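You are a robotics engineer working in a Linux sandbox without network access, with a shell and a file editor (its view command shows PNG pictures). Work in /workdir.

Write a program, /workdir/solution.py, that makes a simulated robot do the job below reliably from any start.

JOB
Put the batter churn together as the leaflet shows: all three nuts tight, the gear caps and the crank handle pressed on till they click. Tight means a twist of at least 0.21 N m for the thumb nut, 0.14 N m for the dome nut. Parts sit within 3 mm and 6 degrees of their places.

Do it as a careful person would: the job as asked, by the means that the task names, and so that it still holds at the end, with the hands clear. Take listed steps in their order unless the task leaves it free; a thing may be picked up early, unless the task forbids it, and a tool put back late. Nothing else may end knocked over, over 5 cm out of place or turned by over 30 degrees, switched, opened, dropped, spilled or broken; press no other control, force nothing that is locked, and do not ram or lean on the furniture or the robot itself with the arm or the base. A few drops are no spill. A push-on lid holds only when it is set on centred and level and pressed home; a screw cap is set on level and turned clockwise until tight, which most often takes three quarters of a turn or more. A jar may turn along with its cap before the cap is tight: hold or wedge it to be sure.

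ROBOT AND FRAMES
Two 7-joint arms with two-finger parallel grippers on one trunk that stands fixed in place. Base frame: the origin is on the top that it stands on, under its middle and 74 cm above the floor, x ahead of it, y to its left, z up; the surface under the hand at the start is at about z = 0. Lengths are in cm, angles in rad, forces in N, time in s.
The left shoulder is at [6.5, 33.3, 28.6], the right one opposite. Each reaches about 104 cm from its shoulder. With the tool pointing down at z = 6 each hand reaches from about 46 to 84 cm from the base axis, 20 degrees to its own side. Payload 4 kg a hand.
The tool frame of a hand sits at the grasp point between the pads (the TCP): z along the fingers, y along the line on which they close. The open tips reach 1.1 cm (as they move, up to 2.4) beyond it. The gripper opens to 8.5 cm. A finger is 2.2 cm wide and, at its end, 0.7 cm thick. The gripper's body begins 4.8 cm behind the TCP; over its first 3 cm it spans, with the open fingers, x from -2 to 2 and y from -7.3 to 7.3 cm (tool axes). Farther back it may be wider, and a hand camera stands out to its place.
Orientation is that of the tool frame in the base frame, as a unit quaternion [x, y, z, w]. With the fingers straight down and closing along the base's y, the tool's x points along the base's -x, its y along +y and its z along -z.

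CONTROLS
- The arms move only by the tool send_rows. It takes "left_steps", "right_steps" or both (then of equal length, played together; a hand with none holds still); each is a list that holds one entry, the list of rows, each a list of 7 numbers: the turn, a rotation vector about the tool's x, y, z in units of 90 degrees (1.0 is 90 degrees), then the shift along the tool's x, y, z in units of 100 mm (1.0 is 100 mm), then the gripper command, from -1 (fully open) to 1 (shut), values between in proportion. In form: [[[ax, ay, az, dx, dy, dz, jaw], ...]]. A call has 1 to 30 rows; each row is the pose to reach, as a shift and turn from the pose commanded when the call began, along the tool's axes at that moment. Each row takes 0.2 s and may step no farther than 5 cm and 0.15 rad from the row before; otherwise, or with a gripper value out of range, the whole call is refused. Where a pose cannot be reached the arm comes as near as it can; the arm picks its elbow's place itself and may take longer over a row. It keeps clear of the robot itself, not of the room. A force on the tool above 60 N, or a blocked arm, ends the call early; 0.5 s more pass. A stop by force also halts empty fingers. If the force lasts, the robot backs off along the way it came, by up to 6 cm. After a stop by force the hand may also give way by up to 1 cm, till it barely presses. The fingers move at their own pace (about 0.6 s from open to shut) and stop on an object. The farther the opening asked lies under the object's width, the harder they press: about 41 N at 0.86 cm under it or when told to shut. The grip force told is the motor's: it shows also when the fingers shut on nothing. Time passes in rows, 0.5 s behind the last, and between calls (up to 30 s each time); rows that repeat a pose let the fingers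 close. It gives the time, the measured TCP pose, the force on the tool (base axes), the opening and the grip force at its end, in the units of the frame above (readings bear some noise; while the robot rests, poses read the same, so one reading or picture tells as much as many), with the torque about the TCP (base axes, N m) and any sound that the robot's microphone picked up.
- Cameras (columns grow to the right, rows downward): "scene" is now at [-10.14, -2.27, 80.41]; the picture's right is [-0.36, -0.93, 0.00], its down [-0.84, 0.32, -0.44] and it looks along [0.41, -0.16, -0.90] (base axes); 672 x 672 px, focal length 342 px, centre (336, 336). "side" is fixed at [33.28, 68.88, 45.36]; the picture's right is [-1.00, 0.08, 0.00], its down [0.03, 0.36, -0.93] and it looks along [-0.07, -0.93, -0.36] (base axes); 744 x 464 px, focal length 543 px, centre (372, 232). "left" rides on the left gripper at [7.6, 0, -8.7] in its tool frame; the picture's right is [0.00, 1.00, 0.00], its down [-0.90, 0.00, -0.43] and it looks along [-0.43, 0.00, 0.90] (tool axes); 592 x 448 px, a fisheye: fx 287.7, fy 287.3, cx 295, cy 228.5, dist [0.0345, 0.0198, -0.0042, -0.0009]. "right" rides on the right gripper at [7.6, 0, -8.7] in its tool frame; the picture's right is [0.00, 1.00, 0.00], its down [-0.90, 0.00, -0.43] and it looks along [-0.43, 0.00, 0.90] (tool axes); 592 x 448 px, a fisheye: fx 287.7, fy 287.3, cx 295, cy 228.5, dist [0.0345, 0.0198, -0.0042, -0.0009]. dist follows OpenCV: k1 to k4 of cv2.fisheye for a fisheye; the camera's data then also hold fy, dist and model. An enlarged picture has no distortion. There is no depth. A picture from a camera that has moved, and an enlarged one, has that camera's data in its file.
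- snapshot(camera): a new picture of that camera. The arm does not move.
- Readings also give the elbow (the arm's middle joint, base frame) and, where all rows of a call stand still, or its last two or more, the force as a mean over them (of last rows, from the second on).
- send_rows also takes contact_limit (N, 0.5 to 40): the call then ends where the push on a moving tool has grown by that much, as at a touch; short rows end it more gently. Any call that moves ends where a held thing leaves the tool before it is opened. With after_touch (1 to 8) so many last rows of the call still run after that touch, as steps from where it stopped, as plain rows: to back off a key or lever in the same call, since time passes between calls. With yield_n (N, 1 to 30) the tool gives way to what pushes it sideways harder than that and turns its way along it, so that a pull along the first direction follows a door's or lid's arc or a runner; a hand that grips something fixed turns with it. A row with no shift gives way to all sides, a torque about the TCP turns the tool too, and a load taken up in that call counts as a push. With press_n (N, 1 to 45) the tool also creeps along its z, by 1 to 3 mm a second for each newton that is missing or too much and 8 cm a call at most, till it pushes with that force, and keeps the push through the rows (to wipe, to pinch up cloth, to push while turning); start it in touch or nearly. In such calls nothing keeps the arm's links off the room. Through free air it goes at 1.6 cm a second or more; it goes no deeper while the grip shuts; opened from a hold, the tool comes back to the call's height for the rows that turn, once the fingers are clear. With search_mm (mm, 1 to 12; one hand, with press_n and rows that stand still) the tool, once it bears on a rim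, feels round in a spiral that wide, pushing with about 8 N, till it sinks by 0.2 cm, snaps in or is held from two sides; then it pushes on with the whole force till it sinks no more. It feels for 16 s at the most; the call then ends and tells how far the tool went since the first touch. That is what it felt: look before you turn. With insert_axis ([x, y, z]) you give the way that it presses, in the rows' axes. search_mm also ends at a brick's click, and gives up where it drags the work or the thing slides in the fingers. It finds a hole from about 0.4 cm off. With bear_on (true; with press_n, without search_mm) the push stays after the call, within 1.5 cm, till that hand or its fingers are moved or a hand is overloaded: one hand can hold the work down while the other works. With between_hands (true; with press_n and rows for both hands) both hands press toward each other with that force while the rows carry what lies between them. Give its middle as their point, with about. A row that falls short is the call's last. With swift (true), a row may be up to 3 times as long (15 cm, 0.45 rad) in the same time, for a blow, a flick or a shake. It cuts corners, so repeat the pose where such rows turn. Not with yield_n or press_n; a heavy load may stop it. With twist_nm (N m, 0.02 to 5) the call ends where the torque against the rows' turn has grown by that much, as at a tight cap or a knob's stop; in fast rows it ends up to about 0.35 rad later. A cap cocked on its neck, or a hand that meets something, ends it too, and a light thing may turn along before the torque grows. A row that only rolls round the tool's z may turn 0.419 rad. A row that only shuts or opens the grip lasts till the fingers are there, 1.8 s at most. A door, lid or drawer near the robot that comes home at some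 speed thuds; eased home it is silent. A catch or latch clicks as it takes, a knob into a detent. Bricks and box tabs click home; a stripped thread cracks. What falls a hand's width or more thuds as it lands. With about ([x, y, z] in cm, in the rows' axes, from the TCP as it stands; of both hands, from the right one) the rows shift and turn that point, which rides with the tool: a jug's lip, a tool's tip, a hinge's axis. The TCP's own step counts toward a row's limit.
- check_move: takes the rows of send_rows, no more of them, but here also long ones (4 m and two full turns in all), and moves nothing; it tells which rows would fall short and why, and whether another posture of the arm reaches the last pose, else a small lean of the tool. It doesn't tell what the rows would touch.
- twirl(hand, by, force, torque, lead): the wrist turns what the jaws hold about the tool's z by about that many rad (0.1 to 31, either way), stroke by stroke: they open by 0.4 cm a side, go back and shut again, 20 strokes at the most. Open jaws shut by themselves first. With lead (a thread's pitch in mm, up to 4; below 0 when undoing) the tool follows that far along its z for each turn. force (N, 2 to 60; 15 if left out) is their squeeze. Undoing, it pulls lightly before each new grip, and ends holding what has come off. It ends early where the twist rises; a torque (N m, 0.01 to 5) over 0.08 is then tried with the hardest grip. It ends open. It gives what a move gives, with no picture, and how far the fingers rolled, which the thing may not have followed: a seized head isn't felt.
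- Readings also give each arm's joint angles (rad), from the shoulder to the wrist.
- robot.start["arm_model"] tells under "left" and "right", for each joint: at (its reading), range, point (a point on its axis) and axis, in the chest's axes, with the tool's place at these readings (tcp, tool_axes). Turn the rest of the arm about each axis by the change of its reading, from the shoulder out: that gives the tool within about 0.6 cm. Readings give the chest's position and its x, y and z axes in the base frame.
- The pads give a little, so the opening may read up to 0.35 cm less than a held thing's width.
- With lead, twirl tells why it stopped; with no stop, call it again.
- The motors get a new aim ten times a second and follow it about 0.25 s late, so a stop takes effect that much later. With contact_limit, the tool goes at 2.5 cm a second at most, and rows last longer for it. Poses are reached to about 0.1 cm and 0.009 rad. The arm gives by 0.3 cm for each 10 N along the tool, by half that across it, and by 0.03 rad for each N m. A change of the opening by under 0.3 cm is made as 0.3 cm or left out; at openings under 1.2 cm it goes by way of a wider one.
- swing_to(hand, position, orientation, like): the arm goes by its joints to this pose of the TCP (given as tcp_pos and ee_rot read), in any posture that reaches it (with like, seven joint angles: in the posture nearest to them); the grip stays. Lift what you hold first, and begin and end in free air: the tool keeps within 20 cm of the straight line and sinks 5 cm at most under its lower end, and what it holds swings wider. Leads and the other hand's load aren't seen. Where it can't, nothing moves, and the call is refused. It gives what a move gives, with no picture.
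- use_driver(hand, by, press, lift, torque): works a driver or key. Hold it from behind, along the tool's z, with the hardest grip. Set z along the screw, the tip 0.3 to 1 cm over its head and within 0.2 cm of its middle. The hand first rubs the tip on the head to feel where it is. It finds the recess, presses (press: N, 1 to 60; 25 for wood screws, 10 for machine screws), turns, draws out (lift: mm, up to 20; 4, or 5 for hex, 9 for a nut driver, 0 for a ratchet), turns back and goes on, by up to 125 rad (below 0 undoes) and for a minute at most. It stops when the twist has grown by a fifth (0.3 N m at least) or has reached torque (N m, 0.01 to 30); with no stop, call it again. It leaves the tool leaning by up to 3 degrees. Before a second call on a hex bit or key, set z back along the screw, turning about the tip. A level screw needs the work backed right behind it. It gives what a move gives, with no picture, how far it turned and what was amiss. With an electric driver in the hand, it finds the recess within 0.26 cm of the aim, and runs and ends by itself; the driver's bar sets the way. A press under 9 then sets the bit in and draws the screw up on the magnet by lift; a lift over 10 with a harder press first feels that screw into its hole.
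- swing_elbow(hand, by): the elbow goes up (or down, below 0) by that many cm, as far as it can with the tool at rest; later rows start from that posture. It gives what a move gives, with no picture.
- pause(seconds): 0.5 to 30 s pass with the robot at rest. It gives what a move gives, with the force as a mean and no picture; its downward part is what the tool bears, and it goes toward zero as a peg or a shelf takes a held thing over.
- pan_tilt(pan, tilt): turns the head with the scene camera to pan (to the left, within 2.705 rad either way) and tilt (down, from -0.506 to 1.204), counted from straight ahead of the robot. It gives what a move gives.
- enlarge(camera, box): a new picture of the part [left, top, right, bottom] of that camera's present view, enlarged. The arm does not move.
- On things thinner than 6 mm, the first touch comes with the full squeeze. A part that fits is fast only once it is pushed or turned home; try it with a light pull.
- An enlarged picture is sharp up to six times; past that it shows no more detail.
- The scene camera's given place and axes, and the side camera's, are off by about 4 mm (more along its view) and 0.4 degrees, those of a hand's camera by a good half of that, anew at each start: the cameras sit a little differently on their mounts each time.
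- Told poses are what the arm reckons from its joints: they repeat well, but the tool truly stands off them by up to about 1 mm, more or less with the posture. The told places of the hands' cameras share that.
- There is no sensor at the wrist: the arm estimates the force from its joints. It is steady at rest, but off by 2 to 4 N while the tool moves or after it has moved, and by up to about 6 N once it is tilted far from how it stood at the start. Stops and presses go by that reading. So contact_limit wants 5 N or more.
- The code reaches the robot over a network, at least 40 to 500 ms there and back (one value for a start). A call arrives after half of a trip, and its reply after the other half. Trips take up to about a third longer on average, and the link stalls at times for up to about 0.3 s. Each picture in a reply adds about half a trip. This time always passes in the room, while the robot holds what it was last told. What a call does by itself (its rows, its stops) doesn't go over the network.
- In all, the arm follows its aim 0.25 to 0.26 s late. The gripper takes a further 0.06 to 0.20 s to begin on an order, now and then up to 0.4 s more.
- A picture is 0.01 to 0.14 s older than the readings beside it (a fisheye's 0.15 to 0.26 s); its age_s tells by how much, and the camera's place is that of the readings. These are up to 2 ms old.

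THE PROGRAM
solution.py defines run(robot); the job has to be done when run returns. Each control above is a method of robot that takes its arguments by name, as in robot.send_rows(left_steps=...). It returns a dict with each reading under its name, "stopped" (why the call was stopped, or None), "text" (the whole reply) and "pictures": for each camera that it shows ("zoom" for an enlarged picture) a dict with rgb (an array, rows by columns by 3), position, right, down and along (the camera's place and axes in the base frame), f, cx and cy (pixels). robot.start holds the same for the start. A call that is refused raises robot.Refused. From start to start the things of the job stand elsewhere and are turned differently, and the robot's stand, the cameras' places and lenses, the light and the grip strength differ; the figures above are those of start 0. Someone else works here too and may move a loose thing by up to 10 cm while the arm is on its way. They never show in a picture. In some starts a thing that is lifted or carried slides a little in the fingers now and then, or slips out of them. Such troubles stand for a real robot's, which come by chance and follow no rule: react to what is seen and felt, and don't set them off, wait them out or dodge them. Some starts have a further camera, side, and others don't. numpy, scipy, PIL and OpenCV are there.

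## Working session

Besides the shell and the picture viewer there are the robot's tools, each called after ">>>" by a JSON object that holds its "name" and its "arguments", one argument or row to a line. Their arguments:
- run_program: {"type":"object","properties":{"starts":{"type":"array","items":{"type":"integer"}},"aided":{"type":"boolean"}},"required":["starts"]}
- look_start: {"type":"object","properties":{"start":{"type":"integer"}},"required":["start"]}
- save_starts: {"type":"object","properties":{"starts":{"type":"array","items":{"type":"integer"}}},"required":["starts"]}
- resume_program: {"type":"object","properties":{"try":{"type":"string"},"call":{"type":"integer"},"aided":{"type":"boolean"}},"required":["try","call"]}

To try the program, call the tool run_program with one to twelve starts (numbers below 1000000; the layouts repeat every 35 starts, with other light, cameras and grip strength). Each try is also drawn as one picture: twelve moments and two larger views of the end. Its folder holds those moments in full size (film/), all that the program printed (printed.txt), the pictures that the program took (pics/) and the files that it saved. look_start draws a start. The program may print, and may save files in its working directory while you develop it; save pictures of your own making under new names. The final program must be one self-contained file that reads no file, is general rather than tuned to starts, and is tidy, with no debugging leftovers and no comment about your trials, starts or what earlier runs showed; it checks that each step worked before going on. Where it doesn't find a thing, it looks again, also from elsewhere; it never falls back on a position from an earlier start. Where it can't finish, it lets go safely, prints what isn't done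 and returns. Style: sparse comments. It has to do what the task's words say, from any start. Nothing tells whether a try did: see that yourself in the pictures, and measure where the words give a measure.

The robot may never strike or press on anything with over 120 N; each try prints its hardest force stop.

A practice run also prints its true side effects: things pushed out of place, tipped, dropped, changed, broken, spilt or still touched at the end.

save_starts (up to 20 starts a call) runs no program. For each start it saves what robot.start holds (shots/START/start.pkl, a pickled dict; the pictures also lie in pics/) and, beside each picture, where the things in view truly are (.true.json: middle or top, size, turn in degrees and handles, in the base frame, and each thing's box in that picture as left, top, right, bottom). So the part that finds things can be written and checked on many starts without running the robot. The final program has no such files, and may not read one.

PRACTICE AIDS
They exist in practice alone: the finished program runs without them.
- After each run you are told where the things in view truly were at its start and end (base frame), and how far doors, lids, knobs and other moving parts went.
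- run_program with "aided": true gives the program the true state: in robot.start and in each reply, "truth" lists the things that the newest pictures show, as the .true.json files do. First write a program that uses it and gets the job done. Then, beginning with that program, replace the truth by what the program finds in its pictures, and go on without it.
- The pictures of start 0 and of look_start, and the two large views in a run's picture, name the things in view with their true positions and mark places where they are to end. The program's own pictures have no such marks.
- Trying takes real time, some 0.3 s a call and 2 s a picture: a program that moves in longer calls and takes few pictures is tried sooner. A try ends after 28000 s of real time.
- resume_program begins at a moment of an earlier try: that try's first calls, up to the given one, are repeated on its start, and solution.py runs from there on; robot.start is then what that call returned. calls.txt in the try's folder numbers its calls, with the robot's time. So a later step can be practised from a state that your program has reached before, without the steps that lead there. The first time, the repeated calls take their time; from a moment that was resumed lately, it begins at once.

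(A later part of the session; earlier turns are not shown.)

```bash
cd /workdir; cat src/h_job.py
```

```text
# ---------------------------------------------------------------- picking and placing

APPROACH_SLACK, HOME, ASTRAY = 1.7, 0.28, 0.6
OFFSETS = np.array([(x, y, z) for x, y, _ in lattice(7, 3.5) if np.hypot(x, y) < 8 for z in (0, 1.5, 3, 5.5, 8.5, 12)])
STILL = np.zeros((8, 6))

Plan = collections.namedtuple("Plan", "cost hand thing grasp width")


def released(width):
    return max(width + 0.65, 1.25)


def backed(kind, pose, tool):
    """The tool drawn back till its fingers are off a part."""
    points = apply(inverse(tool) @ pose, kind.shape.cloud)
    return tool @ shift(z=points[(abs(points[:, :2]) < (1.3, 3)).all(1), 2].min(initial=1.5) - 3.0)


def pad_end(grasp, width):
    """How low on a part the pads reach."""
    return apply(grasp, [(x, 0, tip_reach(width)) for x in (-1.1, 1.1)])[:, 2].min()


def matched(pose, like, keys):
    """The pose turned about its z, as far as the part's symmetry allows, to lie nearest to another."""
    angle = yaw_of(inverse(pose) @ like)
    return pose @ turn(UP, angle - wrap(angle, 2 * PI / keys) if keys else angle)


def differs(a, b, distance, angle):
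    change = six_of(inverse(a) @ b)
    return np.linalg.norm(change[:3]) > distance or np.linalg.norm(change[3:]) > angle


class Planner:
    """Finds out how a thing can be taken and left, with the other arm parked."""

    def __init__(self, worker, thing):
        self.thing, self.kind, self.known, self.chance = thing, thing.kind, {}, worker.chance
        self.spaces = {hand: worker.space_alone(hand, [thing]) for hand in worker.hands}

    def easiest(self, hand, poses, grasp, opening, rise):
        """The cost of the best tool pose for a grasp on the thing in one of some poses, and that tool pose."""
        key = hand.side, poses[0].tobytes(), grasp.tobytes(), opening
        if key in self.known:
        space, options, best = self.spaces[hand], [], (np.inf, None)
        for pose, twin in itertools.product(poses, self.kind.symmetries):
            tool = pose @ twin @ grasp
            joints = hand.linkage.solve(tool, 0.35) if tool[2, 2] < -0.25 else None
            if joints is not None:
                lean = PI - tilt_of(tool)
                cost = 1.2 * lean + 0.6 * lean ** 2 + 3 * tool[2, 1] ** 2 + 0.12 * joints[6] ** 2 + 0.1 * joints[4] ** 2
                options.append((cost + self.chance(), tool, joints, pose))
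        for cost, tool, joints, pose in sorted(options, key=lambda option: option[0]):
            if cost >= best[0]:
                break
            gap = space.gap(joints, opening, tool)
            if gap > 0.1:
                gap = min(gap, *(space.reach(stop, opening)[1] for stop in (backed(self.kind, pose, tool), raised(tool, rise))))
            cost += 3 * max(0, 1.0 - gap) ** 2 + 12 * max(0, 0.4 - gap)
            if gap > 0.1 and cost < best[0]:
                best = cost, tool
        self.known[key] = best
        return best

    def leaving(self, hand, seat, grasp, width):
        hides_seat = grasp[2, 0] > (0.6 if seat.entry > 3 else 0.9)
        if seat.host and (hides_seat or pad_end(grasp, width) < 0):
            return np.inf, None
        return self.easiest(hand, [seat.pose @ way for way in seat.ways], grasp, released(width), seat.entry + 3)

    def plan(self, pose, seat, grasps):
        """The best way to take the thing from a pose to a seat (or just to grip it), if there is one."""
        kind, best = self.kind, None
        rise = next(iter(self.spaces.values())).way_out(apply(pose, kind.shape.cloud))
        for grasp, hand in itertools.product(grasps, self.spaces):
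            if best and seat and seat.host and best.cost < 1.2 * (PI - tilt_of(grasp.pose)) * (1 + pose[2, 2]):
                continue
            cost, tool = self.easiest(hand, [kind.levelled(pose)], grasp.pose, grasp.width + APPROACH_SLACK, rise)
            if tool is not None:
                cost += 0.5 * (grasp.pose[2, 0] < -0.01) + (self.leaving(hand, seat, grasp.pose, grasp.width)[0] if seat else 0)
                if cost < (best.cost if best else np.inf):
                    best = Plan(cost, hand, self.thing, inverse(pose) @ tool, grasp.width)
        return best

    def direct(self, pose, seat):
        """A plan that brings the thing to its seat in one go."""
        kind = self.kind
        for grasps in (kind.usual, kind.steep + ([] if kind.twins else kind.low_grasps(pose))):
            plan = self.plan(pose, seat, grasps)
            if plan and plan.cost < 9:
                return plan
        return None


class Handler(Worker):
    def stations(self, hand, hover, points, opening, without, height):
        """A far tool pose, about that much over the hover, and a near one, from which the points show in two directions."""
        space, cover, middle = Space(self.scene, hand), self.scene.cover(without, points.mean(0)), points.mean(0)
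        screen = finger_shape(opening) + (hand.load.kind.shape.moved(hand.grip) if hand.load else Shape())
        eye, options = hand.mount[:3, 3], []
        for offset in OFFSETS:
            pose = frame(offset) @ hover
            local = apply(inverse(pose), points)
            seen = hand.lens.shows(local, 25) & ~screen.hides(local, eye, -0.1) & ~cover.hides(points, apply(pose, eye))
            options.append((seen.mean() + 0.3 * self.chance(), offset, unit(apply(pose, eye) - middle), pose))

        def best(merit, toward):
            for option in sorted(options, key=lambda option: merit(*option[:3]), reverse=True):
                if space.reach(option[3], opening, hand.load_points)[1] > 0.5 or not option[1].any():
                    if space.straight(option[3], toward, opening, hand.load_points) > least:
                        return option
            raise Trouble("there is no room to look")

        least = min(0.3, space.reach(hover, opening, hand.load_points)[1] - 0.1)
        near = best(lambda seen, offset, sight: seen - 0.035 * np.linalg.norm(offset), hover)
        far = best(lambda seen, offset, sight: seen + min(np.arccos(min(1, sight @ near[2])), 0.6) + 0.3 * sight[2]
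                   + 0.12 * min(offset[2], height) - 0.015 * np.linalg.norm(offset), near[3])
        return far[3], near[3]

    def sight(self, plan):
        """Looks at a thing from two places on the way to it, and notes its pose."""
        hand, thing, kind = plan.hand, plan.thing, plan.thing.kind
        expected, opening, model = thing.pose, plan.width + APPROACH_SLACK, kind.model(thing.pose)
        self.park(hand.other)
        marks = apply(expected, (kind.outline if model is kind.shape else model).edges[::4, 0])
        far, near = self.stations(hand, backed(kind, expected, expected @ plan.grasp), marks, opening, [thing], 5.5)
        hand.open(opening)
        self.travel(hand, far)
        if thing.fitted and self.track(hand):
            raise Trouble("the churn has moved")
        cover, views = self.scene.cover([thing], thing.middle), hand.inspect(expected, kind.spots + (0, 0, 0, 0.8))
        fit = recognise(kind, views, [expected], 1.2, 0.2, cover, LOOSE if tilt_of(expected) > 0.05 else None)
        dbg('far', kind.name, views and views[0].n, round(fit.score, 2), fit.count, six_of(inverse(expected) @ fit.pose))
        if fit.score > 0.3:
            if differs(expected, matched(fit.pose, expected, kind.keys), 1.2, 0.3):
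                thing.pose = fit.pose
                raise Trouble(f"the {kind.name} has moved")
            hand.move(frame(fit.pose[:3, 3] - expected[:3, 3]) @ near)
            last = hand.inspect(fit.pose, kind.spots)
            fit = self.scene.refine(thing, views + last, fit.pose, cover)
            check = Fit(model, last, fit.pose, 0.1 * np.array(LOOSE), 0.1, cover) if last else fit
            dbg('near', last and last[-1].n, round(fit.score, 2), fit.count, round(check.score, 2), fit.pose[:3, 3], 'tilt', round(tilt_of(fit.pose), 3))
            if fit.score > Scene.LIKELY and check.score > 0.65 * fit.score:
                thing.pose = fit.pose
                if fit.pose[:3, 2] @ expected[:3, 2] < 0.92:
                    raise Trouble(f"the {kind.name} lies otherwise")
                return matched(fit.pose, expected, kind.keys) @ plan.grasp
        self.scene.letdowns.append(thing)
        raise Lost(thing, "is not where it was")

    @staticmethod
    def enclose(plan, tool):
        """Brings the open fingers round a thing."""
        hand, thing = plan.hand, plan.thing
        hand.move(backed(thing.kind, thing.pose, tool))
        hand.way_back = hand.aim, plan.width + APPROACH_SLACK
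        if hand.move(tool, 0.4, touch=9):
            raise Lost(thing, "has something in the way of the fingers")

    @staticmethod
    def back_off(hand):
        (pose, opening), hand.way_back = hand.way_back, None
        if hand.read("gripper_force") > 3 or hand.opening < opening - 0.3:
            hand.open(max(opening, released(hand.opening)))
        hand.move(pose @ shift(z=-1), 0.8)

    def take(self, plan, seat=None):
        """Picks a thing up; one that leans in its seat is first set straight."""
        hand, thing, tool = plan.hand, plan.thing, self.sight(plan)
        self.enclose(plan, tool)
        hand.open(0)
        dbg('grip', hand.opening)
        if not max(0.5 * plan.width, plan.width - 0.45) < hand.opening < plan.width + 0.45:
            raise Lost(thing, "is not rightly in the fingers")
        hand.load, hand.span, hand.way_back = thing, plan.width, None
        hand.grip = shift(y=-(inverse(hand.pose) @ tool)[1, 3]) @ inverse(hand.pose) @ thing.pose
        if seat and seat.entry > 3 and seat.holds(thing):
            straight = matched(seat.pose, thing.pose, thing.kind.keys)
            hand.move(raised(straight, thing.pose[2, 3] - straight[2, 3] + 0.5) @ inverse(hand.grip), 0.2, touch=12)
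        self.lift(hand)

    def lift(self, hand, least=4.5):
        rise = Space(self.scene, hand).way_out(apply(hand.pose, hand.load_points), least)
        if rise and hand.move(raised(hand.aim, rise), 0.5, touch=20):
            raise Trouble(f"the {hand.load.kind.name} is caught")

    @staticmethod
    def gauge(hand):
        """Measures how the load sits in the fingers; returns whether it has shifted."""
        kind, before, pads = hand.load.kind, hand.grip, hand.pose @ shift(z=1.5)
        if kind is BEATER:
            on_corners = hand.opening > 0.85
            hand.grip = hand.grip @ turn(UP, np.arctan2(hand.grip[1, 1], hand.grip[1, 0]) + on_corners * PI / 4)
        views, held = hand.inspect(hand.pose @ hand.grip, kind.spots + (0, 0, 0, 0.4)), shift(z=-1.5) @ hand.grip
        shape, level = kind.shape.moved(held), unit(np.cross(pads[:3, 1], UP))
        slides = np.array([aside * level - drop * UP for aside in (-0.1, 0, 0.1)
                           for drop in np.arange(-0.5, kind.top - kind.hold[1], 0.1)])
        ways = rolls(Y, *np.linspace(-0.4, 0.4, 21))
        cants = [cant @ way for cant in rolls(X, -0.16, -0.08, 0.08, 0.16) for way in ways[8:13:2]]
        if kind in (BRIDGE, SMALL_GEAR):
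            ways += [held @ spin @ inverse(held) for spin in rolls(UP, *np.linspace(-0.6, 0.6, 40))]
        elif kind in (BEATER, WIPER):
            sways = rolls(unit(np.cross(held[:3, 2], Y)), -0.03, -0.015, 0, 0.015, 0.03)
            ways = [way @ sway for way in rolls(Y, *np.linspace(-0.6, 0.6, 31)) for sway in sways]
        fits = [Fit(shape, views, pads, (0.01, 0.03, 0.005, 0.003, 0.002, 0.01), 0.1),
                Fit(shape, views, pads, (0.1, 0.06, 0.02, 0.02, 0.03, 0.04), 0.25),
                locate(shape, views, [pads @ way for way in ways], slides, 0.1, (0.1, 0.06, 0.1, 0.02, 0.05, 0.04), keep=8),
                locate(shape, views, [pads @ cant for cant in cants], slides, 0.1, (0.1, 0.1, 0.1, 0.05, 0.05, 0.04), keep=4)]
        doubts = [doubt + 0.4 * max(0, fit.pose[2, 3] - pads[2, 3] - 0.1) for fit, doubt in zip(fits, (0, 0.08, 0.24, 0.3))]
        fit = fits[np.argmax([fit.score + fit.weakest - doubt for fit, doubt in zip(fits, doubts)])]
        dbg('held', views[0].n, ' '.join(f'{f.score * 100:.0f}/{f.weakest * 100:.0f}' for f in fits), fits.index(fit), six_of(inverse(pads) @ fit.pose) * 10, 'grip', six_of(hand.grip).round(3).tolist())
        if fit.score < 0.3:
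            raise Trouble(f"the {kind.name} has shifted in the fingers")
        hand.grip = inverse(hand.pose) @ fit.pose @ held
        return differs(inverse(before), inverse(hand.grip), 0.3, 0.06)

    def track(self, hand):
        """Checks where the churn stands now; returns whether it has moved."""
        foot, view = self.scene.one(FOOT), hand.glance()
        parts = [thing for thing in self.scene.things if thing.fitted]
        large = [thing for thing in parts if thing.kind in LARGE]
        shape = sum((thing.body for thing in parts if thing in large or thing.kind is THUMB_NUT), Shape())
        shape = shape.moved(inverse(foot.pose))
        for thing in parts:
            shape.solids += [] if thing in large else thing.body.moved(inverse(foot.pose)).solids
        if hand.load:
            view.screen = view.screen + hand.load.kind.shape.moved(hand.pose @ hand.grip)
        spread = (0.5, 0.5, 0.05, 0.002, 0.002, 0.05)
        fit = Fit(shape, [view], foot.pose, spread, 0.5)
        dbg('track', view.n, round(fit.score, 2), fit.count, six_of(inverse(foot.pose) @ fit.pose) * 10)
        if fit.count < 30:
            return False
        if fit.score < 0.45:
            ways = rolls(UP, *np.arange(-PI / 2, PI / 2, 0.08))
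            poses = [frame(spot) @ foot.pose @ way for spot in lattice(8, 8) for way in ways]
            other = locate(shape, [view], poses, lattice(4, 0.5), 0.5, spread, keep=8)
            dbg('retrack', round(other.score, 2), other.count, six_of(inverse(foot.pose) @ other.pose) * 10)
            if other.score > fit.score + 0.15 and other.count > 110:
                fit = other
        if fit.score < 0.35:
            raise Lost(foot, "does not show where it was")
        before = foot.pose
        motion = upright((*fit.pose[:2, 3], before[2, 3]), yaw_of(fit.pose)) @ inverse(before)
        for thing in parts:
            thing.pose = motion @ thing.pose
        return differs(before, foot.pose, 0.5, 0.04)

    def find_churn(self):
        for hand in self.lookouts(self.scene.one(FOOT).middle):
            with contextlib.suppress(Lost):
                return self.track(hand)
        raise Trouble("the churn is not to be seen")

    def respin(self, hand, thing):
        """Measures how a fitted part that spins freely stands now; returns whether it has turned."""
        kind, before = thing.kind, thing.pose
        views = hand.inspect(before, kind.spots)
        cover = self.scene.cover([thing, hand.load]) + hand.load.kind.shape.moved(hand.pose @ hand.grip)
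        fit = spun(kind, views, before, (0.1, 0.1, 0.03, 0.02, 0.05, 0.05), cover)
        dbg('respin', views and views[0].n, round(fit.score, 2), fit.count, six_of(inverse(before) @ fit.pose) * 10)
        if fit.score > 0.4 and fit.count > 35:
            thing.pose = frame(before[:3, 3], (turn(UP, yaw_of(fit.pose) - yaw_of(before)) @ before)[:3, :3])
        elif kind is BEATER and fit.count > 35:
            fit = unseated(kind, views, before, cover)
            dbg('unseated', round(fit.score, 2), tilt_of(fit.pose))
            if fit.score > 0.5 and tilt_of(fit.pose) > 0.1:
                thing.pose, thing.fitted = fit.pose, False
            raise Trouble("a beater does not seem to sit in its place")
        return differs(before, thing.pose, 1, 0.15)

    def line_up(self, hand, seat):
        """Brings the load over its seat; returns the load's pose once seated."""
        thing, kind = hand.load, hand.load.kind
        marks = seat.marks.edges[:, 0]
        marks = marks[(np.linalg.norm(marks[:, None] - seat.spots[:, :3], axis=-1) < 0.7 * seat.spots[:, 3]).any(1)]
        top = max(part.pose[2, 3] + part.kind.top for part in self.scene.things if part.fitted)
        host_spins = seat.host.kind in SMALL and kind is not CAP
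        for _ in range(4):
            before, goal = seat.pose, Planner(self, thing).leaving(hand, seat, inverse(hand.grip), hand.span)[1]
            if goal is None:
                self.set_down(hand)
                raise Lost(thing, "had to be put down")
            sitting, hover = inverse(before) @ goal @ hand.grip, raised(goal, seat.entry + 0.6, seat.axis)
            far, near = self.stations(hand, hover, apply(before, marks[::len(marks) // 40 + 1]), hand.opening,
                                      [thing, seat.host], max(3, top + 1.5 - apply(hover, hand.load_points)[:, 2].min()))
            self.travel(hand, far)
            if self.gauge(hand) or self.track(hand) or (host_spins and self.respin(hand, seat.host)):
                continue
            place, opening = seat.pose, hand.opening
            views = hand.inspect(place, seat.spots)
            hand.move(frame(place[:3, 3] - before[:3, 3]) @ near)
            views += hand.inspect(place, seat.spots)
            for view in views:
                view.screen = view.screen + kind.shape.moved(view.tool @ hand.grip)
            fit = locate(seat.marks, views, [place], lattice(0.42, 0.06), 0.06, (0.3, 0.3, 0.08, 0.002, 0.002, 0.05),
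                         self.scene.cover([thing, seat.host], place[:3, 3]))
            dbg('seat', views[0].n, round(fit.score, 2), fit.count, six_of(inverse(place) @ fit.pose) * 10)
            if fit.score > 0.33:
                goal = fit.pose @ sitting @ inverse(hand.grip)
                hand.move(raised(goal, seat.entry + 0.6, seat.axis))
                hand.settle(raised(goal, seat.entry + 0.35, seat.axis))
                if abs(hand.opening - opening) < 0.025 or not self.gauge(hand):
                    return fit.pose @ sitting
        raise Trouble(f"the {kind.name} cannot be brought over its place")

    @staticmethod
    def lower(hand, goal, height, pace, axis=UP, limit=7):
        """Goes straight down to a height over the goal; returns whether it touched something before."""
        return hand.pose[2, 3] > goal[2, 3] + height + 0.05 and hand.move(raised(goal, height, axis), pace, touch=limit)

    def insert(self, hand, goal, seat):
        """Lowers the load into its seat, feeling for the way in if it is held up; returns whether it is home."""
        hand.heard, down = "", (-seat.axis @ goal[:3, :3]).tolist()
        legs = [(seat.entry - 1.2, 0.09), (1.5, 0.35)] * (seat.entry > 3) + [(-0.3, 0.09)]
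        any(self.lower(hand, goal, height, pace, seat.axis) for height, pace in legs)
        dbg('lowered', round(hand.pose[2, 3] - goal[2, 3], 2), (hand.pose - goal)[:2, 3] * 10)
        for _ in range(2):
            height = hand.pose[2, 3] - goal[2, 3]
            if height > min(seat.play, HOME) and apart(hand.pose[:3, 3], goal[:3, 3]) < ASTRAY:
                hand.rows(STILL, press_n=10, search_mm=3, insert_axis=down)
                dbg('searched', round(hand.pose[2, 3] - goal[2, 3], 2), (hand.pose - goal)[:2, 3] * 10)
                if hand.pose[2, 3] - goal[2, 3] > height - 0.15:
                    break
        if not -0.9 < hand.pose[2, 3] - goal[2, 3] < seat.play or apart(hand.pose[:3, 3], goal[:3, 3]) > ASTRAY:
            return False
        for force in (16, 25, 36) * seat.clicks:
            if not hand.clicked:
                hand.rows(STILL, press_n=force, insert_axis=down)
        return hand.clicked or not seat.clicks

    def let_go(self, hand):
        thing, hand.load = hand.load, None
        thing.pose = hand.pose @ hand.grip
        hand.way_back = backed(thing.kind, thing.pose, hand.aim), released(hand.span)
        self.back_off(hand)

    def confirm(self, hand, thing, poses):
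        """Looks whether a part sits in one of the poses meant; if not, notes how it does sit."""
        kind, cover = thing.kind, self.scene.cover([thing], thing.middle)
        views = hand.inspect(poses[0], kind.spots)
        fits = [spun(kind, views, pose, (0.06, 0.06, 0.2, 0.02, 0.02, 0.06), cover) for pose in poses]
        fit, seated = max(zip(fits, poses), key=lambda pair: pair[0].score)
        seated = matched(seated, fit.pose, 0)
        askew = unseated(kind, views, seated, cover)
        dbg('confirm', views[0].n, round(fit.score, 2), round(askew.score, 2), fit.count, six_of(inverse(seated) @ fit.pose) * 10, fit.pose[:3, 3])
        fit = askew if askew.score > fit.score + 0.15 or fit.score < 0.33 else fit
        rise = apply(fit.pose - seated, kind.shape.cloud)[:, 2].max()
        if fit.score > 0.33 and rise < 0.45 and not differs(seated, fit.pose, 0.33, 0.1):
            return fit.pose
        thing.pose = fit.pose
        raise Trouble(f"the {kind.name} does not sit in its place")

    def bare_places(self, thing, lay):
        """Seats just over the bare table for a thing held in some way, the handiest first."""
        kind, (far, right) = thing.kind, self.scene.walls
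        others = cKDTree(np.r_[self.scene.points([thing]), self.scene.clutter][:, :2])
        spots = lattice(60, 3) + (36, 0, 0)
        spots = spots[(spots[:, 0] > 17) & (spots[:, 0] < far - 8) & (abs(spots[:, 1] - right - 60) < 50)]
        room = others.query(spots[:, :2])[0] - kind.radius
        tray = self.scene.one(TRAY)
        if tray:
            room[(abs(apply(inverse(tray.pose), spots)[:, :2]) < TRAY.size).all(1)] = 0
        order = np.argsort(np.linalg.norm(spots - (thing.middle + (38, 0, 0)) / 2, axis=1) - 3 * np.minimum(room, 8))
        ways = turns(8 if kind.folds or abs(lay[2, 2]) < 0.99 else 1)
        for spot, way in itertools.product(spots[order][room[order] > 2][:60:3], ways):
            held, settled = (frame(spot - apply(pose, kind.middle) * (1, 1, 0)) @ kind.grounded(pose)
                             for pose in (way @ lay, way @ kind.lays[0]))
            yield Seat(None, raised(held, 1.0), sags=[inverse(raised(held, 1.0)) @ settled])

    def set_down(self, hand, places=()):
        """Lays the load on the table: at one of these places, or else wherever there is room."""
        thing, planner = hand.load, Planner(self, hand.load)
        anywhere = (place for lay in (*thing.kind.lays, hand.pose @ hand.grip) for place in self.bare_places(thing, lay))
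        for place in itertools.chain(places, anywhere):
            goal = planner.leaving(hand, place, inverse(hand.grip), hand.span)[1]
            if goal is None or cKDTree(self.scene.clutter).query(place.pose[:3, 3] * (1, 1, 0))[0] < 3:
                continue
            self.travel(hand, raised(goal, 2.5))
            self.lower(hand, goal, 0.3, 0.4) or self.lower(hand, goal, -1.3, 0.1, limit=6)
            if hand.pose[2, 3] - goal[2, 3] < 0.4:
                return self.let_go(hand)
            self.scene.clutter = np.r_[self.scene.clutter, apply(goal, hand.load_points) * (1, 1, 0)]
            self.lift(hand)
        raise Trouble(f"there is no room to put the {thing.kind.name} down")

    def restage(self, planner, seat):
        """Sets a thing upright or moves it to where it is easier to take; returns whether there was a way."""
        thing, kind = planner.thing, planner.kind
        grasps = kind.usual + kind.steep + kind.low_grasps(thing.pose)
        grasps = [grasp for grasp in grasps if planner.plan(thing.pose, None, [grasp])]
        for lay in (*kind.lays, thing.pose) if grasps else ():
            firsts = ((planner.plan(thing.pose, place, grasps), place) for place in self.bare_places(thing, lay))
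            ways = ((first, planner.direct(place.pose @ place.sags[0], seat), place) for first, place in firsts if first)
            options = list(itertools.islice((way for way in ways if way[1]), 10))
            if options:
                first, _, place = min(options, key=lambda way: way[0].cost + way[1].cost)
                dbg('===== stage', kind.name, first.hand.side, round(first.cost, 2), 'w', first.width, 'lean', round(PI - tilt_of(thing.pose @ first.grasp), 2), 'lay', round(tilt_of(lay), 2), thing.middle, place.pose[:3, 3])
                self.take(first)
                self.set_down(first.hand, [place])
                self.search(thing, -thing.kind.radius)
                return True
        return False

    def drag(self, planner):
        """Draws a thing into the open with the shut fingers pressed on top of it; returns whether there was a way."""
        thing, spaces = planner.thing, planner.spaces
        points, top = thing.body.cloud, apply(thing.pose, thing.kind.mark)
        top[2] = points[np.linalg.norm((points - top)[:, :2], axis=1) < 1.2, 2].max()
        way = max((4.5 * heading(k * PI / 8) for k in range(16)),
                  key=lambda way: self.chance() + sum(spaces[self.left].room(points + share * way) for share in (0.2, 0.5, 1)))
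        for lean, aside, spin, hand in itertools.product((0, 0.35, -0.35), (0, 0.1), turns(12), spaces):
            tool = frame(top + aside * way) @ spin @ pinch(0, 0, lean)
            if all(spaces[hand].straight(tool, frame(step) @ tool, 0) > 0.05 for step in (way, 6 * UP)):
                dbg('===== drag', thing.kind.name, hand.side, top, way, lean, aside)
                tool = self.sight(Plan(0, hand, thing, inverse(thing.pose) @ tool, -APPROACH_SLACK))
                hand.move(raised(tool, 1.0))
                if self.lower(hand, tool, -0.7, 0.1):
                    steps = [np.r_[share * way @ tool[:3, :3], 0, 0, 0] for share in np.clip(np.linspace(-0.4, 1, 22), 0, 1)]
                    hand.rows(steps, press_n=8, insert_axis=(-tool[2, :3]).tolist())
                hand.move(raised(hand.aim, 4), 0.8)
                self.search(thing, 4)
                return True
        return False

    def choose(self, kind, seat):
        """A plan for a loose thing of the kind; one is first moved if no hand can do it in one go."""
        for _ in range(5):
            if not self.scene.loose(kind):
                self.explore(kind)
            things = sorted(self.scene.loose(kind), key=lambda thing: self.dice.random())
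            planners = [Planner(self, thing) for thing in list(filter(seat.holds, things)) or things]
            plans = [plan for plan in (planner.direct(planner.thing.pose, seat) for planner in planners) if plan]
            if plans:
                return min(plans, key=lambda plan: plan.cost + 10 * max(0, Scene.SURE - plan.thing.score))
            if not any(self.restage(planner, seat) for planner in planners) and not any(map(self.drag, planners)):
                self.scene.letdowns.append(planners[0].thing)
                raise Lost(planners[0].thing, "seems to lie where no hand can take it")
        raise Trouble(f"the {kind.name} lies awkwardly")

    def fit(self, kind, seat):
        """Takes a part, unless a hand holds one already, and puts it into its seat."""
        hand = next((hand for hand in self.hands if hand.load), None)
        if not hand:
            plan = self.choose(kind, seat)
            dbg('=====', kind.name, plan.hand.side, round(plan.cost, 2), 'lean', round(PI - tilt_of(plan.grasp), 2), plan.thing.middle)
            hand = plan.hand
            self.take(plan, seat)
            self.gauge(hand)
            if pad_end(inverse(hand.grip), hand.span) > 0.7 * kind.top + 0.3 * kind.hold[1]:
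                self.lower(hand, plan.thing.pose @ inverse(hand.grip), -0.3, 0.2)
                self.let_go(hand)
                raise Lost(plan.thing, "had slid to the ends of the fingers")
        thing = hand.load
        for _ in range(3):
            seated = self.line_up(hand, seat)
            if self.insert(hand, seated @ inverse(hand.grip), seat):
                break
            self.lift(hand)
        else:
            self.set_down(hand)
            raise Lost(thing, "would not go home")
        self.let_go(hand)
        found = seated if seat.clicks else self.confirm(hand, thing, [seated @ sag for sag in seat.sags])
        thing.pose = upright((*(found if kind is BRIDGE else seat.pose)[:2, 3], seat.pose[2, 3]), yaw_of(found)) @ seat.sags[0]
        thing.fitted, thing.score, thing.seat, seat.part = True, 1.0, seat, thing
        return thing
```

```bash
cd /workdir; cat src/e_world.py
```

```text
# ---------------------------------------------------------------- things

FLAT = (0.5, 0.5, 0.1, 0.004, 0.004, 0.2)
LOOSE = (0.5, 0.5, 0.5, 0.2, 0.2, 0.2)
UPRIGHT_LEANS = (0, 0.15, 0.3, 0.45, 0.6, -0.2, -0.4)
STEEP_LEANS = (0.75, 0.9, 1.1, 1.5, -0.6, -0.8, -1.1, -1.5)
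LOW_LEANS = (0, 0.35, -0.35, 0.6, -0.6, 0.8, -0.8, 0.95)

Grasp = collections.namedtuple("Grasp", "pose width")


def pinch(width, lowest, lean=0.0):
    """The tool's pose on an upright part, closing along y, with the pads ending at a height."""
    side = 1 if lean >= 0 else -1
    corner = shift(-side * (1.1 - 1.15 * abs(lean)), 0, lowest) @ DOWN @ turn(Y, lean)
    return corner @ shift(side * 1.1, 0, -tip_reach(width))


def turns(count, period=2 * PI):
    return [turn(UP, k * period / count) for k in range(count)]


def rolls(axis, *angles):
    return [turn(axis, angle) for angle in angles]


class Kind:
    """What a thing looks like and how it is held.

    patch: its colour, the middle of that colour and the patch's half sizes. folds: its symmetry about z, 0 if round.
    spots: (x, y, z, radius) of what is worth a close look. hold: the width between the pads and their lowest z.
    rests: how it is found. falls: how else it may lie, and drum how it looks then. lays: how it may be set down.
    waists: (x, z, width, closing axis) of where it can be gripped lying down.
    """

    def __init__(self, name, shape, patch, folds=0, count=1, spots=None, hold=None, leans=UPRIGHT_LEANS,
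                 sides=(np.eye(4),), twins=(), rests=(np.eye(4),), outline=None, spread=FLAT, keyed=True,
                 falls=(), drum=None, lays=(np.eye(4),), waists=()):
        self.name, self.shape, self.folds, self.count, self.twins = name, shape, folds, count, twins
        self.colour, self.mark, self.size = patch[0], np.array(patch[1], float), patch[2:]
        self.rests, self.outline, self.spread, self.drum = rests, outline or shape, spread, drum
        self.falls, self.lays, self.waists = [self.grounded(fall) for fall in falls], lays, waists
        low, high = shape.cloud.min(0), shape.cloud.max(0)
        self.top, self.middle = high[2], (low + high) / 2
        self.radius = np.linalg.norm(shape.cloud - self.middle, axis=1).max()
        self.spots = np.array(spots or [(*self.middle, self.radius + 0.8)], float)
        self.hold, self.sides = hold, sides
        if hold:
            self.usual, self.steep = self.grasps(leans), self.grasps(STEEP_LEANS)
        self.keys = folds if keyed else 0
        self.symmetries = turns(self.keys or 24)

    def grounded(self, pose):
        return shift(z=-apply(pose, self.shape.cloud)[:, 2].min()) @ pose

    def model(self, pose):
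        return self.drum if self.drum and tilt_of(pose) > 0.8 else self.shape

    def levelled(self, pose):
        """The pose with a round part spun so that its y lies level."""
        return pose if self.keys or abs(pose[2, 2]) > 0.95 else along(pose[:3, 3], pose[:3, 2], UP)

    def grasps(self, leans):
        return [Grasp(side @ pinch(*self.hold, lean), self.hold[0]) for lean in leans for side in self.sides]

    def low_grasps(self, pose):
        """Grasps on the thing lying down, as deep as what it lies on allows."""
        pose, grasps = self.levelled(pose), []
        floor = apply(pose, self.shape.cloud)[:, 2].min()
        for x, z, width, axis in self.waists if tilt_of(pose) > 0.3 else ():
            point = apply(pose, (x, 0, z))
            across = np.cross(UP, pose[:3, 2]) + 0.05 * pose[:3, 1] if axis is None else pose[:3, :3] @ axis
            for way, lean in itertools.product(turns(2), LOW_LEANS if abs(across[2]) < 0.3 else ()):
                tool = upright((*point[:2], 0), np.arctan2(-across[0], across[1])) @ way
                grasps.append(Grasp(inverse(pose) @ tool @ pinch(width, max(floor + 0.17, point[2] - 0.9), lean), width))
        return [grasp for grasp in grasps if self.width_in(grasp) < grasp.width + 0.4]

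    def width_in(self, grasp):
        """How wide the thing is where the fingers of a grasp would shut on it."""
        x, y, z = apply(inverse(grasp.pose), self.shape.cloud).T
        return 2 * abs(y[(abs(x) < 1.15) & (abs(z - tip_reach(grasp.width) + 1.9) < 1.9)]).max(initial=0)


def tipped(tilt, height):
    return shift(z=height) @ turn(Y, tilt)


ANY_TILT = rolls(Y, 0.5, 1.05, PI / 2, 2.1, 2.6, PI)
FOOT = Kind("foot", foot_shape(), ("red", (0, 0, 1.2), 13, 7.5), 2, spots=[(x, 0, 11.3, 2.2) for x in (POST_X, -POST_X)])
TRAY = Kind("tray", tray_shape(), ("grey", (0, 0, 0.4), 14.5, 8.3), 2)
RACK = Kind("rack", rack_shape(), ("wood", (0, 0, 4), 12, 2.7), 1)
LEAFLET = Kind("leaflet", leaflet_shape(), ("grey", (0, 0, 0), 15, 21), 1, outline=leaflet_shape(with_front=False))
BOWL = Kind("bowl", bowl_shape(), ("grey", (0, 0, 5), 8, 7.9), hold=(0.3, 4.4), falls=rolls(Y, 0.15, 0.35),
            sides=[shift(0, 7.82, 6.3) @ turn(X, -0.12) @ shift(z=-6.3)])
BRIDGE = Kind("bridge", bridge_shape(), ("red", (0, 0, 0), 12.5, 2.7), 2, hold=(0.8, 1.1), sides=turns(12, PI),
              spots=[(9.2, 0, 0, 4.2), (-9.2, 0, 0, 4.2), (0, 0, 2.5, 5.5)], spread=LOOSE,
              rests=[shift(z=z) @ turn(X, roll) for z, roll in ((1.2, 0), (3, 0), (3, 0.3), (3, -0.3), (3, 0.55), (3, -0.55))],
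              falls=rolls(X, 1.5, -1.5, 2.04, -2.04) + rolls(Y, 0.25, -0.25, 2.68, -2.68),
              lays=rolls(X, 0, 0.5, 0.9) + rolls(Y, 0.6), waists=[(0, 3.3, 0.8, None), (0, -0.6, 5.4, Y)])
THUMB_NUT = Kind("thumb nut", thumb_nut_shape(), ("brass", (0, 0, 0.9), 1.3, 1.3), count=2, hold=(2.76, 0.2),
                 twins=turns(4, PI / 12), falls=ANY_TILT[:3], drum=drum_shape(1.36, 1.2, BRASS), lays=rolls(Y, 0, 0.4),
                 waists=[(0, 0.6, 2.76, None)])
WIPER = Kind("wiper", wiper_shape(), ("green", (0, 0, 1.4), 1.1, 1.1), 2, 2, hold=(1.6, 0.4),
             rests=[shift(z=RACKED_WIPER_Z)], outline=wiper_shape().above(-3.4), drum=wiper_shape(),
             spread=(0.5, 0.5, 0.2, 0.03, 0.03, 0.2), falls=rolls(X, 1.2, 1.48, 1.8) + rolls(Y, 1.54),
             lays=[turn(X, 1.48) @ roll for roll in rolls(UP, 0, 0.6, -0.6)],
             waists=[(0, 1.75, 1.78, X), (0, 1.75, 1.6, Y), (0, -2.3, 1.4, X), (0, -2.3, 0.38, Y)])
BEATER = Kind("beater", beater_shape() + peg_shape() + cage_shape(), ("white", (0, 0, -0.1), 1.4, 1.4), 4, 2, hold=(0.7, 1.15),
              leans=(0, -0.25, 0.25, -0.5, -0.65, -0.8, -0.95), twins=turns(9, PI / 2), outline=beater_shape(),
              spread=LOOSE, keyed=False, rests=[tipped(1.52, 1.9), tipped(1.2, 4.4), tipped(0.89, 6.6), tipped(0.1, 9.4)],
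              falls=rolls(Y, 1.9), lays=rolls(Y, 1.52, 1.1), waists=[(0, 0.1, 3.8, None), (0, -6.2, 2.7, None)])
SMALL_GEAR = Kind("small gear", small_gear_shape(), ("white", (0, 0, 1.4), 1.2, 1.2), 4, 2, hold=(2.35, 0.3),
                  sides=turns(8, PI / 2), twins=turns(4, PI / 2), falls=ANY_TILT[:3], drum=drum_shape(1.25, 1.8),
                  lays=rolls(Y, 0, 0.35), waists=[(0, 1.0, 2.4, None)])
CAP = Kind("gear cap", cap_shape(), ("black", (0, 0, 0.7), 0.9, 0.9), count=2, hold=(1.6, 0.2), falls=ANY_TILT,
           lays=rolls(Y, 0, 0.35, PI / 2), waists=[(0, 0.55, 1.6, None)])
LARGE_GEAR = Kind("large gear", large_gear_shape(), ("white", (0, 0, 2), 2.1, 2.1), 4, hold=(1.48, 3.5),
                  twins=turns(LARGE_TEETH), falls=rolls(Y, 0.4, PI / 2, 2.0), lays=rolls(Y, 0, 0.5),
                  drum=drum_shape(2.23, 1.4).cone(1.4, 3.4, 1.25, top=ANY, base=False).slab(ring(0.9, 8), 3.4, 4.5),
                  waists=[(0, 2.7, 2.5, None), (0, 3.2, 2.5, None)])
CRANK = Kind("crank arm", crank_shape(), ("red", (3, 0, 0.8), 3.8, 1.3), 1, hold=(3.0, 0.15), sides=turns(2),
             falls=[turn(Y, 0.11) @ fall for fall in rolls(X, PI / 2, -PI / 2)] + rolls(Y, 0.25, -0.25, 2.96),
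             lays=rolls(X, 0, 0.8, -0.8) + rolls(Y, 0.8, -0.8, 1.1, -1.1),
             waists=[(2.5, 0.55, 1.1, UP), (0, 0.55, 3.0, Y), (4, 0.55, 2.35, Y)])
DOME_NUT = Kind("dome nut", dome_nut_shape(), ("white", (0, 0, 1.2), 1.2, 1.2), hold=(2.5, 0.2), falls=ANY_TILT,
                lays=rolls(Y, 0, 0.35, PI / 2), waists=[(0, 0.65, 2.5, None)])
HANDLE = Kind("crank handle", handle_shape(), ("black", (0, 0, 2), 1.3, 1.3), hold=(2.45, 1.2),
              falls=rolls(Y, 1.0, 1.45, 2.0, PI), lays=rolls(Y, 0, 1.45), waists=[(0, 2.5, 2.45, None)])
LARGE = (FOOT, TRAY, BRIDGE, BOWL)
SMALL = (WIPER, CRANK, THUMB_NUT, LARGE_GEAR, SMALL_GEAR, HANDLE, CAP, DOME_NUT, BEATER)
DECKS = {TRAY: TRAY_TOP, FOOT: FOOT_TOP, RACK: 4.0, BRIDGE: 0.0, BOWL: 0.1}


class Thing:
    def __init__(self, kind, pose, score=1.0):
        self.kind, self.pose, self.score = kind, pose, score
        self.fitted, self.seat = False, None

    @property
    def body(self):
        return self.kind.shape.moved(self.pose)

    @property
    def middle(self):
        return apply(self.pose, self.kind.middle)


class Seat:
    """A part's place on another thing, or on the table.

    entry: how far above that place the part first meets it. spots: where to look, from that place.
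    ways: the turns in which it may go there. play: how far above that place it may seem to be and yet be let go.
    sags: how it may settle once it is let go, the usual way first.
    """

    def __init__(self, host, offset, entry=0.0, spots=(), marks=None, ways=(np.eye(4),), play=None, clicks=False,
                 sags=(np.eye(4),)):
        self.host, self.offset, self.entry, self.ways, self.clicks = host, offset, entry, ways, clicks
        self.spots, self.sags, self.part = np.array(spots, float), sags, None
        self.play = play or np.clip(entry / 4, 0.3, 0.7)
        self.marks = marks or host and host.kind.shape.moved(inverse(offset))

    @property
    def pose(self):
        return self.host.pose @ self.offset if self.host else self.offset

    @property
    def axis(self):
        return self.pose[:3, 2] if self.host else UP

    def holds(self, thing):
        """Whether a thing is in this place, if only half way or askew."""
        return np.linalg.norm(thing.pose[:3, 3] - self.pose[:3, 3]) < 4


def recognise(kind, views, poses, reach, step, cover, spread=None):
    """The best fit of a kind of thing near any of the poses."""
    spread = spread or kind.spread
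    if kind.model(poses[0]) is kind.drum:
        return locate(kind.drum, views, poses, lattice(reach, step), step, spread, cover, 4)
    fit = locate(kind.outline, views, poses, lattice(reach, step), step, spread, cover, 3 + len(poses) // 12)
    if kind.twins and fit.score > 0.15:
        twins = scan(kind.shape, views, [fit.pose @ twin for twin in kind.twins], np.zeros((1, 3)), 0.05, cover)
        fit = max((Fit(kind.shape, views, pose, spread, 0.2, cover) for pose in twins), key=lambda fit: fit.score)
    return fit


def headings(kind, pose):
    """The turns about the vertical in which a thing that lies like this looks different."""
    if tilt_of(pose) > 0.05 and pose[2, 2] > -0.999:
        reach = np.linalg.norm(apply(pose, kind.outline.cloud - kind.mark)[:, :2] - pose[:2, 3], axis=1).max()
        return np.linspace(0, 2 * PI, int(np.clip(8 * reach, 24, 60)), endpoint=False)
    return np.arange(0, 2 * PI / kind.folds, 0.2) if kind.folds else [0.0]


def spun(kind, views, pose, spread, cover):
    """The best fit of a thing that is about in place but may have turned."""
    fit = Fit(kind.shape, views, pose, spread, 0.3, cover)
    if kind.folds and kind in SMALL:
        poses = [fit.pose @ turn(UP, yaw) for yaw in np.arange(-PI / kind.folds, PI / kind.folds, 0.065)]
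        fit = max(fit, locate(kind.shape, views, poses, lattice(0.08, 0.04), 0.04, spread, cover, 5), key=lambda fit: fit.score)
    return fit


def unseated(kind, views, seated, cover):
    """The best fit of a part that may stand high or lean in its seat."""
    leans = [turn(heading(k * PI / 4), tilt) for k in range(8) for tilt in (0.06, 0.15, 0.25, 0.38)]
    poses = [raised(seated, z) @ lean for z in np.arange(0, 2.5, 0.4) for lean in [np.eye(4)] + leans]
    return locate(kind.shape, views, poses, lattice(0.6, 0.2), 0.2, LOOSE, cover, 8)


class Scene:
    """Where the things and the walls are. A thing with no score is only thought to be where it last was."""
    SURE, LIKELY = 0.55, 0.4

    def __init__(self):
        self.things, self.letdowns, self.upset = [], [], set()
        self.clutter, self.snags = MAST.cloud[:1], collections.deque(maxlen=4)
        self.right_wall = None

    def all(self, kind):
        return [thing for thing in self.things if thing.kind is kind]

    def one(self, kind):
        return next(iter(self.all(kind)), None)

    def loose(self, kind):
        return [thing for thing in self.all(kind) if thing.score and not thing.fitted]

    def lacks(self, kind, score=0.0):
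        return sum(thing.score > score for thing in self.all(kind)) < kind.count

    @property
    def walls(self):
        """The x of the far wall, against which the leaflet stands, and the y of the right one."""
        leaflet = self.one(LEAFLET)
        return (leaflet.pose[0, 3] + LEAFLET_DEPTH if leaflet else 63.0), self.right_wall or -42.0

    def on_table(self, points):
        far, right = self.walls
        x, y = points[..., 0], points[..., 1]
        return (x > -3) & (x < far + 3) & (y > (self.right_wall or -88) + 0.5) & (y < (right + 119 if self.right_wall else 88))

    def floor(self, point):
        """The height of what lies under a point."""
        heights = [0.0]
        for thing in self.things:
            if thing.kind in DECKS and tilt_of(thing.pose) < 0.1:
                deck = DECKS[thing.kind] + thing.pose[2, 3] * (thing.fitted or thing.kind is BRIDGE)
                if (abs(apply(inverse(thing.pose), point)[:2]) < thing.kind.size).all() and point[2] > deck - 0.6:
                    heights.append(deck)
        return max(heights)

    def points(self, without):
        clouds = [apply(thing.pose, thing.kind.shape.cloud) for thing in self.things if thing not in without]
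        return np.concatenate([MAST.cloud[:1], *self.snags, *clouds])

    def cover(self, without=(), near=None):
        things = [thing for thing in self.things if thing.score and thing not in without]
        if near is not None:
            things = [thing for thing in things if apart(thing.middle, near) < thing.kind.radius + 14]
        cover = Shape()
        cover.solids = [planes for thing in things for planes in thing.body.solids]
        return cover

    def note(self, kind, fit):
        """Takes in a find, unless better ones already account for its place or its kind."""
        score = fit.merit if kind in SMALL + LARGE else fit.score
        found = Thing(kind, fit.pose, score)
        found.score *= 0.8 ** sum(thing.kind is kind and apart(thing.middle, found.middle) < 1 for thing in self.letdowns)
        near = 2.0 if kind not in (CAP, HANDLE) else 1.4
        rivals = [thing for thing in self.things if not thing.fitted and (thing.kind in SMALL) == (kind in SMALL)
                  and np.linalg.norm(thing.middle - found.middle) < near]
        if len([thing for thing in self.all(kind) if thing not in rivals]) >= kind.count:
            rivals.append(min(self.all(kind), key=lambda thing: (thing.score + thing.fitted, apart(thing.middle, found.middle))))
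        if score > self.LIKELY and all(thing.score < found.score and not thing.fitted for thing in rivals):
            self.things = [thing for thing in self.things if thing not in rivals] + [found]
        for leaflet in self.all(LEAFLET):
            pictured = leaflet.body.hides(np.array([thing.middle for thing in self.things]), leaflet.middle + 300 * UP, 0.5)
            self.things = [thing for thing, gone in zip(self.things, pictured) if thing is leaflet or not gone]

    def unexplained(self, chart, bare=(RACK,)):
        """The cells of a map that lie on the table and show no thing known for sure, but for some kinds."""
        points = chart.POINTS[::2, ::2]
        known = self.cover([thing for thing in self.things
                            if thing.kind in bare or (thing.kind in SMALL and thing.score < self.SURE)])
        free = ~known.hides(points.reshape(-1, 3) * (1, 1, 0.6), chart.view.eye, -0.3).reshape(points.shape[:2])
        free &= self.on_table(points)
        return cv2.resize(free.astype(np.uint8), chart.valid.shape[::-1], interpolation=cv2.INTER_NEAREST) > 0

    def guesses(self, kind, patch, eye, rest):
        """Poses in which a kind of thing would show as this patch."""
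        def sighted(z):
            return eye + (patch[:3, 3] - eye) * (z - eye[2]) / (patch[2, 3] - eye[2])

        floors = {self.floor(sighted(z + 0.5)) for z in ((0, 1.2, 4, BRIDGE_TOP) if kind in self.upset else (0,))}
        poses = []
        for floor in floors if kind in SMALL and rest is not WIPER.rests[0] else [0.0]:
            yaws = headings(kind, rest)
            if kind.size[0] > 1.5 * kind.size[1]:
                yaws = [yaw_of(patch) + k * PI + swing for k in range(2 // kind.folds) for swing in (-0.06, 0, 0.06)]
            for yaw in yaws:
                pose = upright((0, 0, floor), yaw) @ rest
                mark = apply(pose, kind.mark)
                poses.append(frame(sighted(mark[2]) - mark) @ pose)
        return poses

    def doubt(self, kind, pose):
        """How much it tells against a pose that a fallen thing would reach into what it lies on."""
        points = apply(pose, kind.shape.cloud)
        lowest = points[points[:, 2].argmin()]
        return 0.4 * max(0, self.floor(lowest + UP) - lowest[2] - 0.2) * (tilt_of(pose) > 0.8)

    def any_way(self, kind, views, guesses, reach, step, cover):
        """The best fit of a thing as it rests or, if such things have fallen, in whatever way it lies clearly better."""
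        resting = [recognise(kind, views, guesses(rest), reach, step, cover) for rest in kind.rests]
        fallen = [recognise(kind, views, guesses(fall), reach, step, cover, LOOSE) for fall in kind.falls if kind in self.upset]
        return max(resting + fallen, key=lambda fit: fit.merit + (0.06 if fit in resting else -self.doubt(kind, fit.pose)))

    def identify(self, kind, patch, eye, views, cover):
        reach, step = (1.0, 0.25) if kind in SMALL else (2.5, 0.5)
        return self.any_way(kind, views, lambda rest: self.guesses(kind, patch, eye, rest), reach, step, cover)

    def refine(self, thing, views, pose, cover):
        """A thing's pose in views from two sides: flat on what it stands on, unless it clearly lies otherwise."""
        kind, middle = thing.kind, apply(pose, thing.kind.middle)
        fits = [(0.0, Fit(kind.model(pose), views, pose, LOOSE, 0.3, cover))]
        racked = kind is WIPER and abs(pose[2, 3] - RACKED_WIPER_Z) < 0.35
        if (racked or kind.spread is FLAT) and tilt_of(pose) < 0.3:
            height = RACKED_WIPER_Z if racked else thing.pose[2, 3] if thing.fitted else self.floor(middle)
            prior = upright((*pose[:2, 3], height), yaw_of(pose))
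            fits.append((0.08, Fit(kind.shape, views, pose, FLAT, 0.3, cover, prior)))
        if kind in self.upset and kind in SMALL and not thing.fitted:
            def guesses(rest):
                ways = [turn(UP, yaw) @ rest for yaw in headings(kind, rest)]
                return [frame(middle - apply(way, kind.middle)) @ way for way in ways]

            fits.append((-0.05, self.any_way(kind, views, guesses, 0.4, 0.2, cover)))
        if max(fit.score for _, fit in fits) < self.SURE:
            leans = [pose @ turn(heading(k * PI / 3), 0.15) for k in range(6)]
            fits.append((-0.05, recognise(kind, views, [pose] + leans, 0.6, 0.2, cover, LOOSE)))
        return max(fits, key=lambda fit: fit[0] + fit[1].score - self.doubt(kind, fit[1].pose))[1]

    def find_large(self, chart, views):
        self.right_wall = self.right_wall or chart.right_edge()
        if self.lacks(LEAFLET, self.SURE):
            poses = [upright((x, y, 0), 0.04 * k) for x in (42, 55) for y in range(-40, 41, 10) for k in range(-2, 3)]
            fit = locate(LEAFLET.shape, views, poses, lattice(7, 0.7), 0.7, FLAT, keep=5)
            fit.score = min(fit.score, Fit(LEAFLET.outline, views, fit.pose, (0.1, 0.3, 0.05, 0.002, 0.002, 0.005), 0.5).score)
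            dbg('  leaflet', fit.pose[:2, 3], round(fit.score, 2), fit.count)
            if fit.count > 55:
                self.note(LEAFLET, fit)
        for kind in LARGE:
            for thing in self.loose(kind) if len(views) > 1 else ():
                fit = recognise(kind, views, [thing.pose], 0.8, 0.4, self.cover([thing]), LOOSE if kind in self.upset else None)
                thing.pose, thing.score = fit.pose if fit.score > self.LIKELY else thing.pose, fit.merit
            if self.lacks(kind, self.SURE):
                cover, bare = self.cover(self.all(kind)), (RACK, kind)
                for patch in chart.patches(kind.colour, *kind.size, self.unexplained(chart, bare))[:3]:
                    fit = self.identify(kind, patch, chart.view.eye, views, cover)
                    dbg('  large', kind.name, patch[:2, 3], round(fit.score, 2), fit.count)
                    if fit.count > 45:
                        self.note(kind, fit)
        if self.loose(BRIDGE) and len(self.clutter) == 1:
            around = lattice(16, 2)
            self.clutter = around[np.linalg.norm(around, axis=1) < 16.5] + self.one(BRIDGE).middle * (1, 1, 0)

    def find_rack(self, view):
        """Finds the rack from a wiper that stands in it, and with it the other wiper."""
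        poses = [upright(wiper.pose[:3, 3] * (1, 1, 0), yaw_of(wiper.pose) + flip + swing) @ shift(-slot)
                 for wiper in self.loose(WIPER) for flip in (0, PI) for swing in (-0.1, 0, 0.1) for slot in (4.85, 10.35)]
        poses += [rack.pose for rack in self.all(RACK)]
        if poses:
            self.note(RACK, recognise(RACK, [view], poses, 1.0, 0.5, self.cover(self.all(RACK))))

    def find_small(self, chart, hand):
        view, close_ups = chart.view, []
        chart.tray = (abs(apply(inverse(self.one(TRAY).pose), chart.POINTS)[..., :2]) < np.add(TRAY.size, 0.2)).all(-1)
        for kind in SMALL:
            patches = []
            for bare in ((RACK,), (RACK, FOOT, BRIDGE))[:self.lacks(kind, self.SURE) * (1 + (kind in self.upset))]:
                found = chart.patches(kind.colour, *kind.size, self.unexplained(chart, bare))
                patches += [patch for patch in found if np.linalg.norm(patch[:3, 3] - view.eye) < 68
                            and all(apart(patch[:3, 3], other[:3, 3]) > 0.5 for other in patches)][:kind.count + 7]
            for patch in patches:
                ball = patch[:3, 3] + kind.radius * np.r_[np.eye(3), -np.eye(3)] * (1, 1, 0)
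                close_up = next((other for other in close_ups if other.shows(ball).all()), None)
                if close_up is None:
                    close_up = hand.look(patch[:3, 3], kind.radius * (1.5 if kind is WIPER in self.upset else 1) + 3)
                    close_ups.append(close_up)
                cover = self.cover([thing for thing in self.things if thing.kind in SMALL], patch[:3, 3])
                fit = self.identify(kind, patch, view.eye, [close_up], cover)
                dbg('  small', kind.name, patch[:2, 3], round(fit.score, 2), fit.count, round(tilt_of(fit.pose), 2), round(fit.weakest, 2))
                self.note(kind, fit)
                if not self.lacks(kind, self.SURE):
                    break
            if kind is WIPER and self.lacks(RACK):
                self.find_rack(view)
```

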